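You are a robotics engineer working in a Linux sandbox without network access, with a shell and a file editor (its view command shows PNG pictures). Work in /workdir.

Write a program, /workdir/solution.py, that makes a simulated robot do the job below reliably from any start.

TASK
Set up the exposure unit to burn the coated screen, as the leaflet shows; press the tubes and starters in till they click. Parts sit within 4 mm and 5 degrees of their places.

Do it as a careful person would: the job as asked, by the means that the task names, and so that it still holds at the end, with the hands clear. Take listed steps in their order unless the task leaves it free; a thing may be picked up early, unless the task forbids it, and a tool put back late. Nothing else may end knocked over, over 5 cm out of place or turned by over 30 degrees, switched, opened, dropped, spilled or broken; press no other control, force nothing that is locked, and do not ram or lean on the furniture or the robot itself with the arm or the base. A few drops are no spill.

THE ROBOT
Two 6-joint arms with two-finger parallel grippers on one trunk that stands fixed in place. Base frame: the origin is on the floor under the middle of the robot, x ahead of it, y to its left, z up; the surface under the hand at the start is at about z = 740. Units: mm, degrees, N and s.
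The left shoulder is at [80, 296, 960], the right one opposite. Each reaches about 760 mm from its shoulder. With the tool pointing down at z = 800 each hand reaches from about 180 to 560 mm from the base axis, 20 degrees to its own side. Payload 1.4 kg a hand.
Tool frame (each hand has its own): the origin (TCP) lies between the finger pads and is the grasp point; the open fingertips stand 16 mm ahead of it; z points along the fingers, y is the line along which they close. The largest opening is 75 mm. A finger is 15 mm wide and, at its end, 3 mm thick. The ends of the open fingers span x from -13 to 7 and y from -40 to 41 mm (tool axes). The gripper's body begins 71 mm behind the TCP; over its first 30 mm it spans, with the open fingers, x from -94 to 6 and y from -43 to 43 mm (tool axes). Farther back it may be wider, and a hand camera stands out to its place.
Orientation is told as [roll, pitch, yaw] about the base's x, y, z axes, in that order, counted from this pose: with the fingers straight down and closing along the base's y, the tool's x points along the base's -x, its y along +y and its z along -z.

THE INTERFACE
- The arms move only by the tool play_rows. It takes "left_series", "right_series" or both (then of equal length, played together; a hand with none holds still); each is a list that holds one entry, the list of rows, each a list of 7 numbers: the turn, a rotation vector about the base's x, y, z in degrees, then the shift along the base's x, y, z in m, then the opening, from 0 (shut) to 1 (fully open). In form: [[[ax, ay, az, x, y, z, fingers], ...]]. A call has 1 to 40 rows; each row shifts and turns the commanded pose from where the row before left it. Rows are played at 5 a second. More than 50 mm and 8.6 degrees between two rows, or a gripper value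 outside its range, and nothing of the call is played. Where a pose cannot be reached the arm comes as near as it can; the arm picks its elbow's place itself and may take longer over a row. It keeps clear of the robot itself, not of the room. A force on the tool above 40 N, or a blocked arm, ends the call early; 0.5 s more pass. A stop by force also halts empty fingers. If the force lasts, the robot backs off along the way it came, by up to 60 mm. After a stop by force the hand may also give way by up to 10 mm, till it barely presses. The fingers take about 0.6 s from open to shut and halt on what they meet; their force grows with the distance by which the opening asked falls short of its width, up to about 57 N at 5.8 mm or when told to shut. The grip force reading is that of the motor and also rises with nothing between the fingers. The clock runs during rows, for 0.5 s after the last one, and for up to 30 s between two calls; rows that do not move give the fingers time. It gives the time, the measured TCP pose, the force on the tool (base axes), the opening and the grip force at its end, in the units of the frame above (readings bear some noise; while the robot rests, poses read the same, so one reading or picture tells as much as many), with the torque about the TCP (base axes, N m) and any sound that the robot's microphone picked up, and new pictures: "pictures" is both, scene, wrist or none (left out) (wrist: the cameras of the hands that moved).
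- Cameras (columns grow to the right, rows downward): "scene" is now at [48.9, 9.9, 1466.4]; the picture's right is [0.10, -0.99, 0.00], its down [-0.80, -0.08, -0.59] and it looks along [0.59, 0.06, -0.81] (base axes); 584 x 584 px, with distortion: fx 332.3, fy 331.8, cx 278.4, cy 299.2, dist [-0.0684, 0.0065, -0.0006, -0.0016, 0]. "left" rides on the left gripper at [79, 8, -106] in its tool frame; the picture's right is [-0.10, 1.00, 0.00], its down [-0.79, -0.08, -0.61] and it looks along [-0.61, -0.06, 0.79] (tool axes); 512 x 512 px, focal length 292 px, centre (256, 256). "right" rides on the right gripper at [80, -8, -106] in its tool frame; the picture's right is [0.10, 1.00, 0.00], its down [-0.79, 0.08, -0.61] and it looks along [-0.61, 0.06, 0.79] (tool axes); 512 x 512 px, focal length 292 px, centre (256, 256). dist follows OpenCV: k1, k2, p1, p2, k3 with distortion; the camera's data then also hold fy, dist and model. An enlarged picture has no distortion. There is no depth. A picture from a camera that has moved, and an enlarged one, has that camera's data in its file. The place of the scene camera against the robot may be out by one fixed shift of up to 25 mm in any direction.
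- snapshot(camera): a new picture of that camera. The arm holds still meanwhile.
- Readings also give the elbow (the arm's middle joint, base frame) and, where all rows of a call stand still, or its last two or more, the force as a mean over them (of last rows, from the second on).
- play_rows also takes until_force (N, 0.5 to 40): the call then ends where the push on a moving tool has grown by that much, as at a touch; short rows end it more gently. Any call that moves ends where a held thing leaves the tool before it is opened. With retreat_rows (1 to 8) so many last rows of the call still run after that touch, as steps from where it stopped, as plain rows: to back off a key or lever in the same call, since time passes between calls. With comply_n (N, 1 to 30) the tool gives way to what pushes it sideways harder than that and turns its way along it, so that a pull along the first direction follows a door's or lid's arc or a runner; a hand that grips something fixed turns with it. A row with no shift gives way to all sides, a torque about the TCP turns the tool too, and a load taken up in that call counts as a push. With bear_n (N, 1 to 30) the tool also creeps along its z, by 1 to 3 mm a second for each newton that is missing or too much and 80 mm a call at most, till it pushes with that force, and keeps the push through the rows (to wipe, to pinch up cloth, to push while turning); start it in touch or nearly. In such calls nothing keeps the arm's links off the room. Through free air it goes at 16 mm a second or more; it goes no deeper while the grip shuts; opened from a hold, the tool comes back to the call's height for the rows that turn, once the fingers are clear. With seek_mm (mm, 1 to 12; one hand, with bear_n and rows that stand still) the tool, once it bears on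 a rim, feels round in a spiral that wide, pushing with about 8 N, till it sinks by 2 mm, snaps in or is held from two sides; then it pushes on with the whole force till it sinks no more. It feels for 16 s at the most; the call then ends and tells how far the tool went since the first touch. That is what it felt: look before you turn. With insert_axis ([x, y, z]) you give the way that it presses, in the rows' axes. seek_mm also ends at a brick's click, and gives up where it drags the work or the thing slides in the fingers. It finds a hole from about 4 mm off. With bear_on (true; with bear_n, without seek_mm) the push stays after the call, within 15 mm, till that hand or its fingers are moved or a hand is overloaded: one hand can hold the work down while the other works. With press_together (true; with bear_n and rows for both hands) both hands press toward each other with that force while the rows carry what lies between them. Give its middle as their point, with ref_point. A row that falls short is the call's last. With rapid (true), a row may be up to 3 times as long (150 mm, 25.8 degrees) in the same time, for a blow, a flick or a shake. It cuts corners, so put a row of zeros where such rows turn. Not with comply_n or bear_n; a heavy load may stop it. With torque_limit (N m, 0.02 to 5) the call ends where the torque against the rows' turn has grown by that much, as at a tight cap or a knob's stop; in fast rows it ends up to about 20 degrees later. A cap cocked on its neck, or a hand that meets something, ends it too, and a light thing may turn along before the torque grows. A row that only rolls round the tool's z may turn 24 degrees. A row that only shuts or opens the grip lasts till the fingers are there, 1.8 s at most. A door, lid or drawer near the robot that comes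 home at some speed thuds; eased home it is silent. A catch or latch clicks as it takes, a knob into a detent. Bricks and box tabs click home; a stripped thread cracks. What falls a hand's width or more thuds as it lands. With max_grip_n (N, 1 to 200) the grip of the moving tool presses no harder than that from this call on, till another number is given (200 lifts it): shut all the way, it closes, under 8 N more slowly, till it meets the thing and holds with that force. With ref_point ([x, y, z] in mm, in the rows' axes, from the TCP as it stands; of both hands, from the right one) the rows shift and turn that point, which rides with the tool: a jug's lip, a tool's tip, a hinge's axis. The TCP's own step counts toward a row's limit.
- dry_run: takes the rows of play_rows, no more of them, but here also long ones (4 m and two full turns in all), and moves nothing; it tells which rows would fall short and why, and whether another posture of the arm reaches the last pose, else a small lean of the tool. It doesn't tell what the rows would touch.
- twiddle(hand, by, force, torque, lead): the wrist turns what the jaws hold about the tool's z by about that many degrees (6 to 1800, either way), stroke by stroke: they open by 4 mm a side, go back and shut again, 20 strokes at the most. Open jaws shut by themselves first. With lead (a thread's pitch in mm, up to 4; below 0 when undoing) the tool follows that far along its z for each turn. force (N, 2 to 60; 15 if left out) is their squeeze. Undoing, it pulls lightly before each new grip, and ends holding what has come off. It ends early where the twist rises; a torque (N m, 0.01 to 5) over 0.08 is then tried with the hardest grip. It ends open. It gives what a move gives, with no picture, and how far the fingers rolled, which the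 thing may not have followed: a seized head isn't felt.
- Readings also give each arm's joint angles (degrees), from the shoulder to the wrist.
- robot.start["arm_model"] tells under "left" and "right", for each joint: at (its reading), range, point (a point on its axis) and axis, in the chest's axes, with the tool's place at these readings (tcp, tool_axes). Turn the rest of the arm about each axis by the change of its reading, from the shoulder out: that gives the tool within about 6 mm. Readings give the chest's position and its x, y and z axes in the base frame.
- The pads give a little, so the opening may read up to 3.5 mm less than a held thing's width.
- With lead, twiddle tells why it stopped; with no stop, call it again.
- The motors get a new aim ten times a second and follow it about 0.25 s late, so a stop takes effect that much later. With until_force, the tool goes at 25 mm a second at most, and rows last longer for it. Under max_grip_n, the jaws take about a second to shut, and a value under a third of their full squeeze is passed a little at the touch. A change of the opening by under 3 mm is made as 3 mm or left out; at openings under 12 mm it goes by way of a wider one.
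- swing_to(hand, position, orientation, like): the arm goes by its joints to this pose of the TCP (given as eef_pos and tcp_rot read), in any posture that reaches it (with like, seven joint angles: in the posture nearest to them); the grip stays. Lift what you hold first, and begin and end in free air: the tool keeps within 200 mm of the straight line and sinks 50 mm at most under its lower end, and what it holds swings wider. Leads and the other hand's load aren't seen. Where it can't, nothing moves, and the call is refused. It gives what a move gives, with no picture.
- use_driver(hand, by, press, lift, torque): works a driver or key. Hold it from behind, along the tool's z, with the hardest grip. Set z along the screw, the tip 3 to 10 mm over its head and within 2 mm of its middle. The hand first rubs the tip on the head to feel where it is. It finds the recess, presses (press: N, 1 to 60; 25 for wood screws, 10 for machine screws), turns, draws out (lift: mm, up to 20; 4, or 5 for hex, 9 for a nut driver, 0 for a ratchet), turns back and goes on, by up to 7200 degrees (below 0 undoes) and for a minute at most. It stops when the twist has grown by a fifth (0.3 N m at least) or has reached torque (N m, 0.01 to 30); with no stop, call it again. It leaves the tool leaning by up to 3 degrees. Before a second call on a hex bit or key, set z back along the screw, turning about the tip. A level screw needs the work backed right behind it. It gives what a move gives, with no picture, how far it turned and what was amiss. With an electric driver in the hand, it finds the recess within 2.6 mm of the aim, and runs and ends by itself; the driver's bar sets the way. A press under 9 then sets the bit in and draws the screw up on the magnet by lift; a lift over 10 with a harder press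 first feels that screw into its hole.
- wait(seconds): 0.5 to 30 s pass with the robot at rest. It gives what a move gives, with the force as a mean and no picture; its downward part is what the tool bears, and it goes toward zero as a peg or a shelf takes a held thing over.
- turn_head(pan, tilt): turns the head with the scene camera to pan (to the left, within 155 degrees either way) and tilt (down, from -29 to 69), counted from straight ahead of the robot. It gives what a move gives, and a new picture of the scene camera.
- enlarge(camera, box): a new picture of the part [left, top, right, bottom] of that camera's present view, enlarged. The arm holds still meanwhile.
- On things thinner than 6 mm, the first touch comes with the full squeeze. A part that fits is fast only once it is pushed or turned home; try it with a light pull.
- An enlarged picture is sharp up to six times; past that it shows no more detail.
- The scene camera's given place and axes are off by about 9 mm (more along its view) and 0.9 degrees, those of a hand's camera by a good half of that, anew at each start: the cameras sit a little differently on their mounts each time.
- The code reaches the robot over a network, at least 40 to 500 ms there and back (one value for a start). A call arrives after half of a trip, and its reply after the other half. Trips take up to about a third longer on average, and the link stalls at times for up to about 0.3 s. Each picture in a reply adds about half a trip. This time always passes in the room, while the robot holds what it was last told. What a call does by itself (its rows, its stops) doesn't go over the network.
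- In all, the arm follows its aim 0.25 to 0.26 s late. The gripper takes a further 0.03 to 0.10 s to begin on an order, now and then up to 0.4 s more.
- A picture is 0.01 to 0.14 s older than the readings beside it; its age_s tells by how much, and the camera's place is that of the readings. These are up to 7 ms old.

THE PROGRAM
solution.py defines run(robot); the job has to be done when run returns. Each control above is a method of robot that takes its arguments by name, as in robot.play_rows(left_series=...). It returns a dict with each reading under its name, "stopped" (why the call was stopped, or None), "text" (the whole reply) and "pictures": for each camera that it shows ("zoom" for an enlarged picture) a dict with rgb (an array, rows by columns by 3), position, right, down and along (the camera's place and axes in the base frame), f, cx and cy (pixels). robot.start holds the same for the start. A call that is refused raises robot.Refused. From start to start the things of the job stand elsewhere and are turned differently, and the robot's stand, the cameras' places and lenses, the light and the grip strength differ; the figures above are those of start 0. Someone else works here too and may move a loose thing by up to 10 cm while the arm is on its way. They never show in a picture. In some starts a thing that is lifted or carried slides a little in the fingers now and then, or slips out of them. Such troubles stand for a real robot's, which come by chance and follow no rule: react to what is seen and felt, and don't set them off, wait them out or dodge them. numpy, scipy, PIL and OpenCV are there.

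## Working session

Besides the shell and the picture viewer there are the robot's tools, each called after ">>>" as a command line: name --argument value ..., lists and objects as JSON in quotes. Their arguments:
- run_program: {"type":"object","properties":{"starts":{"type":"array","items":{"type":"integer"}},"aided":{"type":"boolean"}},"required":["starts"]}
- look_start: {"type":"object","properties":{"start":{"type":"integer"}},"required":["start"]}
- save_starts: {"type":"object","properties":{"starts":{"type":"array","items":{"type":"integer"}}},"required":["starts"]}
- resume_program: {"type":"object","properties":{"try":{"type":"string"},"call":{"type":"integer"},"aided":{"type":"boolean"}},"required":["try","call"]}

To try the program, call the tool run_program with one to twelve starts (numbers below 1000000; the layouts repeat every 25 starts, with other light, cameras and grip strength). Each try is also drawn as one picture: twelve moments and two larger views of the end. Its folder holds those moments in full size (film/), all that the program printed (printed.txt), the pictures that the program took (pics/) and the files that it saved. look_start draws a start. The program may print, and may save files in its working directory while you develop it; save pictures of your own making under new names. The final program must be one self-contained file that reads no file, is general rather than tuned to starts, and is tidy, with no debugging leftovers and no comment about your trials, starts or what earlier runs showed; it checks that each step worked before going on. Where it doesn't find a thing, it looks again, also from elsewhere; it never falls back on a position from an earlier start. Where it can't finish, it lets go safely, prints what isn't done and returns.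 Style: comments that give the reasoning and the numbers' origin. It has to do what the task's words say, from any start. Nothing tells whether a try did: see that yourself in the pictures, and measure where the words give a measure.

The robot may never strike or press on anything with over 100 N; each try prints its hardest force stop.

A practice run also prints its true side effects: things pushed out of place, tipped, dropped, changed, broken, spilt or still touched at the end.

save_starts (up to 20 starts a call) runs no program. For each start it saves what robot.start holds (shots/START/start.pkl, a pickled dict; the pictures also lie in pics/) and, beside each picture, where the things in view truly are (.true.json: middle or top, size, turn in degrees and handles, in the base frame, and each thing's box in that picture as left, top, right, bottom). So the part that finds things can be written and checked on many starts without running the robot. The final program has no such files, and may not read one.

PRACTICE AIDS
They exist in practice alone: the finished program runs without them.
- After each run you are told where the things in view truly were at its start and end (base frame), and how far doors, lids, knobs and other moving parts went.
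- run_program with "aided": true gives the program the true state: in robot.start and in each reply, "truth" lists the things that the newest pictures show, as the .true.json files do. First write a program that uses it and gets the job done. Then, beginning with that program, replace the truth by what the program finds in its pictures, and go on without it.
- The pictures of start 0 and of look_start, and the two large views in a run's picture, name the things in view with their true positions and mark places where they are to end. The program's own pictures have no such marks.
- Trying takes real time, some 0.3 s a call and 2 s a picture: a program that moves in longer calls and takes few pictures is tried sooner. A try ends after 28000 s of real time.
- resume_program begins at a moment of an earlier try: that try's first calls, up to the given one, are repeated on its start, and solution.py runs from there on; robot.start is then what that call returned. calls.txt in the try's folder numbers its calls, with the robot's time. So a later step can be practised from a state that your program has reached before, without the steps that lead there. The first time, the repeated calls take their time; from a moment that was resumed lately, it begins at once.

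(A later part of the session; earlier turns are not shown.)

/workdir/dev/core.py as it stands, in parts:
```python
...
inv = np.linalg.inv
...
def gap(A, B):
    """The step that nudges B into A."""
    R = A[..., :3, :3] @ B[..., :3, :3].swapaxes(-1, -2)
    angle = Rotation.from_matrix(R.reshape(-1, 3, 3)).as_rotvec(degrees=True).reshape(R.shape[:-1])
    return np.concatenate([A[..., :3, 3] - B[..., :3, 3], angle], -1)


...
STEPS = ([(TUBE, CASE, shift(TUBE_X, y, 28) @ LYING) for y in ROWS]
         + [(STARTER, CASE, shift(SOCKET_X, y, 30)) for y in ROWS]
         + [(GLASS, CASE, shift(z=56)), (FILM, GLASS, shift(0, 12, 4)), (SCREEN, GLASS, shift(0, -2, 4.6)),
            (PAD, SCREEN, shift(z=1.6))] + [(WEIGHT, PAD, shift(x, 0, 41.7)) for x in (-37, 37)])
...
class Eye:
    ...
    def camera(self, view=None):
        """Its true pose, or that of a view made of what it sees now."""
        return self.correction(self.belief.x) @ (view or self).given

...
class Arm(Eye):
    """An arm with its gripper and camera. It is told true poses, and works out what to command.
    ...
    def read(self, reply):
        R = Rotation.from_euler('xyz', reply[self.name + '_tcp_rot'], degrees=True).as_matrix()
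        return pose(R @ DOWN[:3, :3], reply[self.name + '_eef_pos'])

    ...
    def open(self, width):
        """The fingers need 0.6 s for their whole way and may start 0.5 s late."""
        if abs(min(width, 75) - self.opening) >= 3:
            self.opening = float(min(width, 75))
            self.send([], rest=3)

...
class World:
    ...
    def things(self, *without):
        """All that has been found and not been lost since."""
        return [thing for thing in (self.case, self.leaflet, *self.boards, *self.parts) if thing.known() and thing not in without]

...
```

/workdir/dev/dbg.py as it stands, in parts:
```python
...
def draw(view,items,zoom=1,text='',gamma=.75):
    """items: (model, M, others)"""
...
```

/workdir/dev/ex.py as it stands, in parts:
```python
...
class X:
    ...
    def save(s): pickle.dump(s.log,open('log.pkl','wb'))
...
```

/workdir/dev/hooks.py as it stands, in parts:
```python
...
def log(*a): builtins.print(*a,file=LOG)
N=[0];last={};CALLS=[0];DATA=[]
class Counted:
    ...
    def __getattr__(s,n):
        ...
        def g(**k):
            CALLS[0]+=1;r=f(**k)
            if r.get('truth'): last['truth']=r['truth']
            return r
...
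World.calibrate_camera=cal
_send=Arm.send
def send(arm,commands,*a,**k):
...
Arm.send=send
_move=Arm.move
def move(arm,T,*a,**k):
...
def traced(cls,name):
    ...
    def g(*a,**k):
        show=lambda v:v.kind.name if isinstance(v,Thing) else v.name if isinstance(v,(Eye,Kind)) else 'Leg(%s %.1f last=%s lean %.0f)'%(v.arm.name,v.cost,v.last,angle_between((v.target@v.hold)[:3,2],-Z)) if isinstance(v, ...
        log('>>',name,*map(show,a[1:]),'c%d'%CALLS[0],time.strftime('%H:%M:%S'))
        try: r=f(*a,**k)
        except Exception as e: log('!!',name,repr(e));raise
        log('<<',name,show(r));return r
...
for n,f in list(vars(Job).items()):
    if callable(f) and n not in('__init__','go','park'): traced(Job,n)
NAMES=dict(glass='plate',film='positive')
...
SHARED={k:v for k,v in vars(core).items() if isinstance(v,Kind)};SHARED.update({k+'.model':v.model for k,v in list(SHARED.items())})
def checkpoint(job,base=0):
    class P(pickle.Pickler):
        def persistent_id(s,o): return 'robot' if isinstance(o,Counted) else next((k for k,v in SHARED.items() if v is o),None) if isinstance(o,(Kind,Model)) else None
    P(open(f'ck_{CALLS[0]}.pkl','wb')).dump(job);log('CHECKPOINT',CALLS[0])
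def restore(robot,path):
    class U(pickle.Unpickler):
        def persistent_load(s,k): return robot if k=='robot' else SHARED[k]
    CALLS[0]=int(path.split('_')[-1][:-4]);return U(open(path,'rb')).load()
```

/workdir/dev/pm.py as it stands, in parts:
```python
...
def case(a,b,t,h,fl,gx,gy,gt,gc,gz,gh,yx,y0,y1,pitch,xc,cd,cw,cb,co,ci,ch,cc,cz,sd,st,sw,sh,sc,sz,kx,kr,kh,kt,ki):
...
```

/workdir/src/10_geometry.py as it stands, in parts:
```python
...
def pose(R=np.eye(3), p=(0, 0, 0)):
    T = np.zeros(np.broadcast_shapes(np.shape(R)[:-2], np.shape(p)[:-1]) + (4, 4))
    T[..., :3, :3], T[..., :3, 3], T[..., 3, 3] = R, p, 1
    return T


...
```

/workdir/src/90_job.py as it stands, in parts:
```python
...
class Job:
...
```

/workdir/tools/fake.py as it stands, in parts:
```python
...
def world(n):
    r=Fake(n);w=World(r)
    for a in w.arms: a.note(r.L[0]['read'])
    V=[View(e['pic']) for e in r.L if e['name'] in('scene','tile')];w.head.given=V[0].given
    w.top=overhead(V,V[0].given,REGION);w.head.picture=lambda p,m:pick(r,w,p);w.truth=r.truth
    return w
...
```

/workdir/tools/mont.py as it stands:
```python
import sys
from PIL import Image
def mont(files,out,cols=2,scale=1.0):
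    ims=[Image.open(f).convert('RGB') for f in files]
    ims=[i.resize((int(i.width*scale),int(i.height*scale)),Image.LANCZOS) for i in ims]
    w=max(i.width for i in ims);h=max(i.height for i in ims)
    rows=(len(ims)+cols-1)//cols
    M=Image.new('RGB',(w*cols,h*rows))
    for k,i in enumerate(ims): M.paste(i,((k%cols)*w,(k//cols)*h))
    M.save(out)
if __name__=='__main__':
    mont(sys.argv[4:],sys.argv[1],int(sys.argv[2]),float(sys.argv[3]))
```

```bash
cd /workdir && python - <<'E'
s=open('dev/hooks.py').read()
s=s.replace("""            CALLS[0]+=1;r=f(**k)
""","""            CALLS[0]+=1;r=f(**k);last['r']=r
""")
i,j=s.index('_send=Arm.send'),s.index('_move=Arm.move')
s=s[:i]+'''_note=Arm.note
def note(arm,r):
    _note(arm,r)
    if 'r' not in last: return
    snd=[l for l in r['text'].splitlines() if not l.startswith(('t:','left_','right_','chest','head','left joints','right joints','stops so far'))]
    log('   ',arm.name[0],'c%d t%.0f'%(CALLS[0],r['t']),'at',arm.reading[:3,3].round(1),'lag',gap(arm.command,arm.reading).round(1),'F',arm.force.round(0),'w',arm.width,*snd)
Arm.note=note
_push=Arm.push
def push(arm,T,f):
    _push(arm,T,f);log('       push',f,'miss',gap(T,arm.pose()).round(1))
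Arm.push=push
_disp=core.displacement
def disp(*a):
    r=_disp(*a);log('       displacement %.1f'%r,*a[3:]);return r
core.displacement=disp
_find=World.find
def find(w,eye,top,kind,effort):
    L=[t for t in (w.case,w.leaflet,*w.parts) if t.kind is kind and t.lost];last['fits']=[];_find(w,eye,top,kind,effort)
    if L: log('  find',eye.name,kind.name,effort,[None if t.lost else t.pose()[:3,3].round() for t in L],[round(float(e[3].score),2) for e in last['fits']])
World.find=find
_survey=World.survey
def survey(w,eye,top):
    _survey(w,eye,top);N[0]+=1;cam=inv(eye.camera(top));log('  survey picture',N[0])
    Image.fromarray(draw(top,[(t.model,cam@t.pose(),[]) for t in w.things()])).save(f'ov/{N[0]:03d}.jpg',quality=88)
World.survey=survey
'''+s[j:]
s=s.replace("if callable(f) and n not in('__init__','go','park'): traced(Job,n)","""if callable(f) and n not in('__init__','go','park','watch','attempt','work','search'): traced(Job,n)
_att=Job.attempt
def attempt(job,action,*a):
    if not job.leg: checkpoint(job)
    return _att(job,action,*a)
Job.attempt=attempt""")
s=s.replace("except Exception as e: log('!!',name,repr(e));raise","except Exception as e: log('!!',name,repr(e),'' if isinstance(e,Trouble) else traceback.format_exc());raise")
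s=s.replace("def persistent_id(s,o): return 'robot' if isinstance(o,Counted) else","def persistent_id(s,o): return 'robot' if isinstance(o,Counted) else 'troubles' if o is job.troubles else")
s=s.replace("return robot if k=='robot' else SHARED[k]","return robot if k=='robot' else (Trouble,robot.Refused,np.linalg.LinAlgError) if k=='troubles' else SHARED[k]")
s+='''
def resume(robot,path):
    robot=Counted(robot);job=restore(robot,path)
    try:
        if job.world.case.lost or not hasattr(job,'latest') or not job.latest: job.attempt(job.prepare)
        while len(job.seated)<len(STEPS): job.attempt(job.advance)
    except Trouble as t: print('Giving up',t)
    job.attempt(job.rest);print('seated',len(job.seated))
'''
open('dev/hooks.py','w').write(s)
E
cat > dev/full.py <<'E'
import sys
sys.path.insert(0,'/workdir/dev')
from hooks import *
def run(robot):
    core.run(Counted(robot))
E
cp dev/full.py solution.py
python -c "import sys;sys.path.insert(0,'dev');import os;os.chdir('/tmp');sys.path.insert(0,'/workdir/dev');import hooks"
```

```text
(no output)
```

>>> run_program --starts '[0,5]'

```text
start 0: the program ran to its end; ended at 894 s after 594 calls; force stops 0; side effects: none; picture: runs/016_start0/film.png
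truly, at the start (base frame, mm): exposure case middle [482.0, 80.0, 772.0], turned -161.0 degrees; glass plate middle [542.0, 378.0, 764.0], turned -81.0 degrees; film positive middle [558.0, -153.0, 755.0], turned -71.0 degrees; coated screen middle [361.0, 467.0, 759.0], turned -94.0 degrees; pressure pad middle [647.0, -349.0, 771.0], turned -160.0 degrees; steel weight middle [377.0, 355.0, 767.0], turned 18.0 degrees; steel weight middle [309.0, 309.0, 767.0], turned -22.0 degrees; lamp tube middle [324.0, -205.0, 761.0], turned -89.0 degrees; lamp starter middle [303.0, -395.0, 759.0], turned -23.0 degrees; lamp tube middle [372.0, -204.0, 761.0], turned -89.0 degrees; lamp starter middle [403.0, -432.0, 755.0], turned -117.0 degrees; lamp tube middle [328.0, -304.0, 757.0], turned 176.0 degrees; lamp starter middle [488.0, -304.0, 759.0], turned -102.0 degrees; lamp board middle [465.0, -268.0, 750.0], turned -89.0 degrees; glass board middle [457.0, 415.0, 744.0], turned -94.0 degrees; folded teal t-shirt middle [505.0, -679.0, 792.0], turned -90.0 degrees
truly, at the end (base frame, mm): exposure case middle [482.0, 80.0, 772.0], turned -161.0 degrees; glass plate middle [482.0, 79.0, 811.0], turned -161.0 degrees; film positive middle [486.0, 67.0, 806.0], turned -160.0 degrees; coated screen middle [481.0, 82.0, 811.0], turned -161.0 degrees; pressure pad middle [482.0, 82.0, 826.0], turned -162.0 degrees; steel weight middle [447.0, 71.0, 845.0], turned 160.0 degrees; steel weight middle [516.0, 94.0, 845.0], turned 26.0 degrees; lamp starter middle [408.0, 53.0, 770.0], turned -44.0 degrees; lamp tube middle [490.0, 130.0, 768.0], turned -160.0 degrees; lamp starter middle [393.0, 96.0, 770.0], turned 79.0 degrees; lamp starter middle [423.0, 11.0, 770.0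], turned -36.0 degrees
The exposure unit is set up.

start 5: the program ran to its end; ended at 1089 s after 619 calls; force stops 0; side effects: none; picture: runs/016_start5/film.png
truly, at the start (base frame, mm): exposure case middle [464.0, -52.0, 772.0], turned -175.0 degrees; glass plate middle [542.0, 324.0, 764.0], turned -88.0 degrees; film positive middle [544.0, -245.0, 755.0], turned -90.0 degrees; coated screen middle [366.0, 362.0, 759.0], turned -88.0 degrees; pressure pad middle [613.0, -445.0, 772.0], turned 145.0 degrees; steel weight middle [264.0, 245.0, 757.0], turned 84.0 degrees; steel weight middle [308.0, 178.0, 767.0], turned 36.0 degrees; lamp tube middle [325.0, -266.0, 761.0], turned -90.0 degrees; lamp starter middle [415.0, -294.0, 759.0], turned 87.0 degrees; lamp tube middle [373.0, -266.0, 761.0], turned -90.0 degrees; lamp starter middle [342.0, -460.0, 759.0], turned -61.0 degrees; lamp tube middle [446.0, -415.0, 757.0], turned -38.0 degrees; lamp starter middle [270.0, -362.0, 750.0], turned 165.0 degrees; lamp board middle [466.0, -331.0, 750.0], turned -90.0 degrees; glass board middle [467.0, 321.0, 744.0], turned -88.0 degrees
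truly, at the end (base frame, mm): exposure case middle [464.0, -52.0, 772.0], turned -175.0 degrees; glass plate middle [464.0, -53.0, 811.0], turned -175.0 degrees; film positive middle [465.0, -65.0, 806.0], turned -175.0 degrees; coated screen middle [465.0, -51.0, 811.0], turned -175.0 degrees; pressure pad middle [466.0, -51.0, 826.0], turned -175.0 degrees; steel weight middle [430.0, -54.0, 845.0], turned -48.0 degrees; steel weight middle [504.0, -47.0, 845.0], turned -3.0 degrees; lamp tube middle [484.0, -6.0, 768.0], turned -175.0 degrees; lamp starter middle [390.0, -105.0, 770.0], turned -165.0 degrees; lamp starter middle [382.0, -15.0, 770.0], turned -48.0 degrees; lamp tube middle [492.0, -95.0, 768.0], turned 5.0 degrees; lamp starter middle [386.0, -60.0, 770.0], turned 36.0 degrees
Trying again: the starter and its place cannot be seen
Trying again: the starter and its place cannot be seen
Trying again: the weight and its place cannot be seen
The exposure unit is set up.
```

View /workdir/runs/016_start5/film.png

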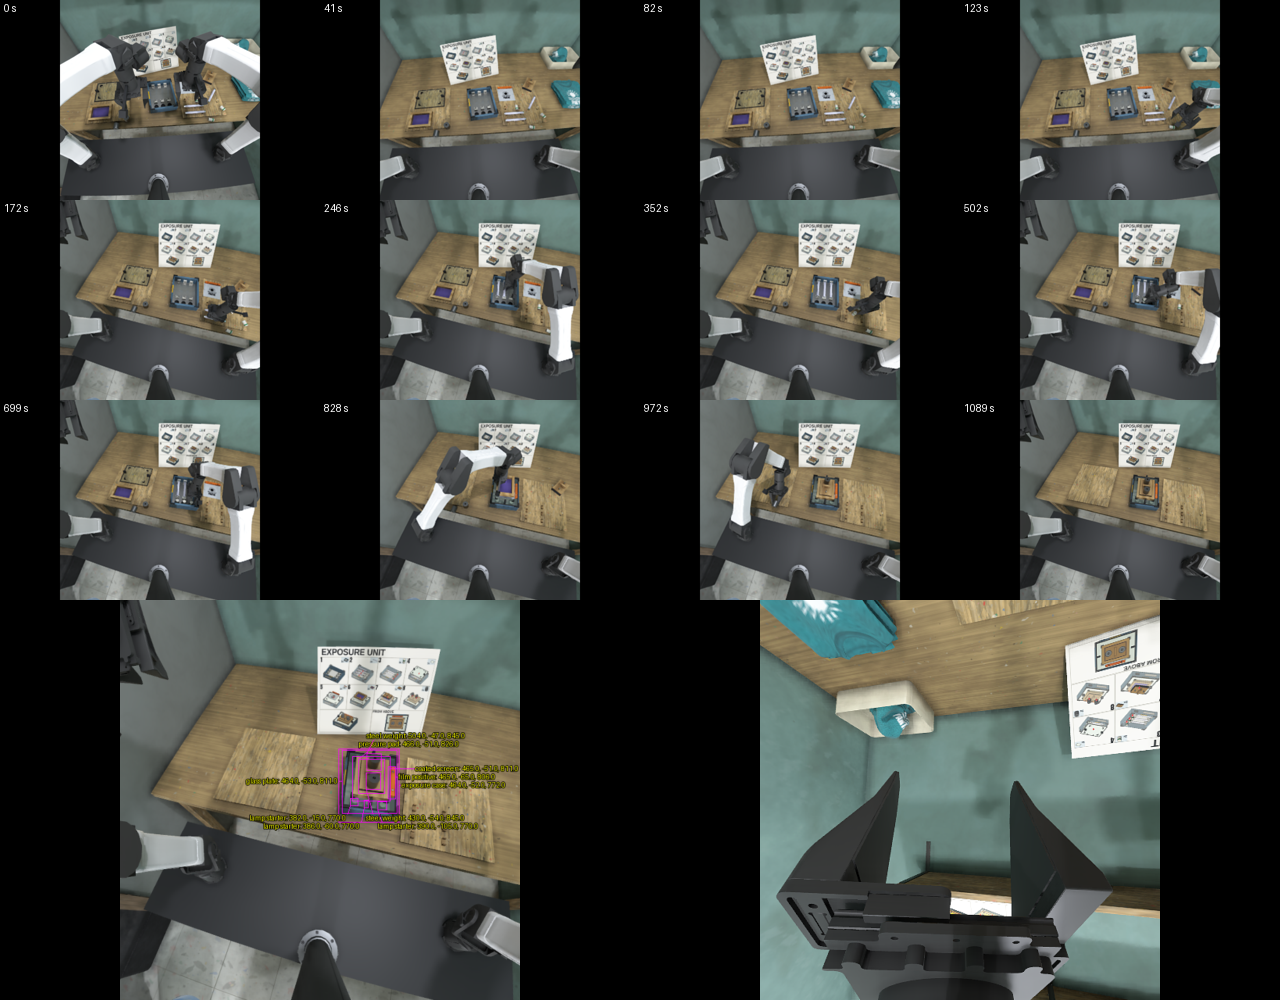

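```bash
cd /workdir; sed 's/  */ /g' runs/016_start5/log.txt | grep -B5 "^!! lower" | cut -c1-200; cat > tools/scores.py <<'E'
import sys,re,collections,numpy as np
S=collections.defaultdict(list)
for f in sys.argv[1:]:
    ctx=[];held=None
    for l in open(f+'/log.txt'):
        p=l.split()
        if not p: continue
        if p[0]=='>>': ctx.append(p[1])
        elif p[0] in('<<','!!'): ctx and ctx.pop()
        elif p[0].startswith('look'):
            sc=eval(l[l.index('['):l.index(']')+1]);S[p[2],ctx[-1] if ctx else ''].append((max(sc),p[3]=='True' or p[4]=='True',f.split('/')[-1],p[0]))
for k in sorted(S):
    v=S[k];s=np.array([e[0] for e in v]);print(*k,len(v),'pct',np.percentile(s,[0,10,50]).round(2),'unseen',[(e[2][:3]+e[2][9:],e[3][4:],e[0]) for e in v if not e[1]][:8])
E
python tools/scores.py runs/016_start*
```

```text
 look47 right starter True sc [0.59, 0.65] n 76 innov [-0.2 -0.5 -0.3 0.2 0.9 -0. ] moved [-0. -0.1 -0.1 0.1 0.2 -0. ]
 r c241 t428 at [390.6 -62.5 803.4] lag [-0.3 2.2 -2.2 0.4 -0. 0.2] F [ 6. -1. -2.] w 19.7
 miss [-1.4 -1.6 -0.7 -0.1 0.4 -0.1]
 look48 right case True sc [0.61, 0.63] n 531 innov [-1.1 2.1 -0.3 -0.1 -0.5 0.7] moved [-0. 0. -0. 0. -0. -0.]
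 look48 right starter False sc [0.36, 0.53] n 46 innov [ 3.5 1.8 -1.3 -0.8 0.1 -0. ] moved [0. 0. 0. 0. 0. 0.]
!! lower Trouble('the starter and its place cannot be seen') 
--
 look63 right starter False sc [0.32, 0.32] n 381 innov [ 0.2 -0.4 -1. 0. 0.3 -0. ] moved [0. 0. 0. 0. 0. 0.]
<< lift None
>> lower None c321 00:14:36
 r c322 t579 at [ 360.6 -417.7 803.5] lag [ 1.4 -0.2 -2. 0.3 0.1 -0.7] F [-0. 1. 1.] w 19.7
 look64 right starter False sc [0.32, 0.49] n 300 innov [ 1.7 1.9 -4.5 4. -4.1 -0. ] moved [0. 0. 0. 0. 0. 0.]
!! lower Trouble('the starter and its place cannot be seen') 
--
 l c547 t962 at [429.1 -54.4 879.4] lag [ 7.3 -6.9 14.8 -2.5 -2.7 0.4] F [ 2. -3. -3.] w 33.2
 miss [-0.9 1.7 1.1 0. -0.2 0.1]
 look112 left case True sc [0.46, 0.54] n 391 innov [ 2.9 0.3 0. -0.4 0.1 0.2] moved [ 0. 0. 0. -0. 0. 0.]
 look112 left pad True sc [0.69, 0.7] n 255 innov [ 0.8 0.1 0.5 -0.1 0.1 0.2] moved [ 0.1 0. 0.1 -0. 0. 0. ]
 look112 left weight False sc [0.36, 0.45] n 42 innov [ 2.1 -1. 0.2 -0.5 -0.7 0. ] moved [0. 0. 0. 0. 0. 0.]
!! lower Trouble('the weight and its place cannot be seen') 
case carry 12 pct [0.52 0.52 0.61] unseen []
case inspect 3 pct [0.68 0.7  0.78] unseen []
case lower 54 pct [0.36 0.47 0.68] unseen [('0160', '109', 0.36)]
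case prepare 8 pct [0.71 0.74 0.78] unseen []
film carry 2 pct [0.8  0.81 0.84] unseen []
film grip 4 pct [0.83 0.83 0.85] unseen []
film inspect 2 pct [0.88 0.88 0.88] unseen []
film lift 2 pct [0.75 0.75 0.76] unseen []
film lower 4 pct [0.75 0.75 0.78] unseen []
glass carry 6 pct [0.64 0.65 0.74] unseen []
glass grip 4 pct [0.8  0.8  0.82] unseen []
glass inspect 2 pct [0.8  0.8  0.82] unseen []
glass lift 2 pct [0.83 0.84 0.86] unseen []
glass lower 14 pct [0.72 0.73 0.8 ] unseen []
pad carry 6 pct [0.43 0.44 0.64] unseen []
pad grip 4 pct [0.56 0.56 0.58] unseen []
pad inspect 2 pct [0.71 0.71 0.72] unseen []
pad lift 2 pct [0.57 0.58 0.6 ] unseen []
pad lower 14 pct [0.44 0.6  0.68] unseen []
screen carry 4 pct [0.73 0.74 0.8 ] unseen []
screen grip 4 pct [0.86 0.86 0.86] unseen []
screen inspect 2 pct [0.79 0.8  0.84] unseen []
screen lift 2 pct [0.81 0.82 0.84] unseen []
screen lower 10 pct [0.21 0.6  0.82] unseen [('0160', '108', 0.21)]
starter carry 9 pct [0.27 0.61 0.81] unseen [('0160', '65', 0.27)]
starter grip 34 pct [0.63 0.76 0.82] unseen []
starter inspect 13 pct [0.02 0.13 0.87] unseen [('0160', '17', 0.02), ('0160', '18', 0.13), ('0160', '66', 0.13), ('0160', '67', 0.17)]
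starter lift 17 pct [0.32 0.34 0.78] unseen [('0160', '63', 0.34), ('0160', '77', 0.37), ('0165', '63', 0.32), ('0165', '69', 0.33)]
starter lower 24 pct [0.49 0.56 0.75] unseen [('0165', '48', 0.53), ('0165', '64', 0.49)]
tube grip 12 pct [0.87 0.88 0.92] unseen []
tube inspect 6 pct [0.89 0.9  0.92] unseen []
tube lift 6 pct [0.78 0.78 0.87] unseen []
tube lower 12 pct [0.64 0.77 0.82] unseen []
weight carry 5 pct [0.81 0.82 0.85] unseen []
weight grip 13 pct [0.59 0.73 0.85] unseen []
weight inspect 5 pct [0.84 0.85 0.88] unseen []
weight lift 6 pct [0.27 0.5  0.84] unseen [('0165', '122', 0.27)]
weight lower 11 pct [0.45 0.55 0.83] unseen [('0165', '112', 0.45)]
```

```bash
cd /workdir && python tools/mont.py v/a.png 4 0.75 runs/016_start0/ov/{063,064,065,077,108,109}.jpg runs/016_start5/ov/{048,063,064,069,112,122}.jpg
```

```text
(no output)
```

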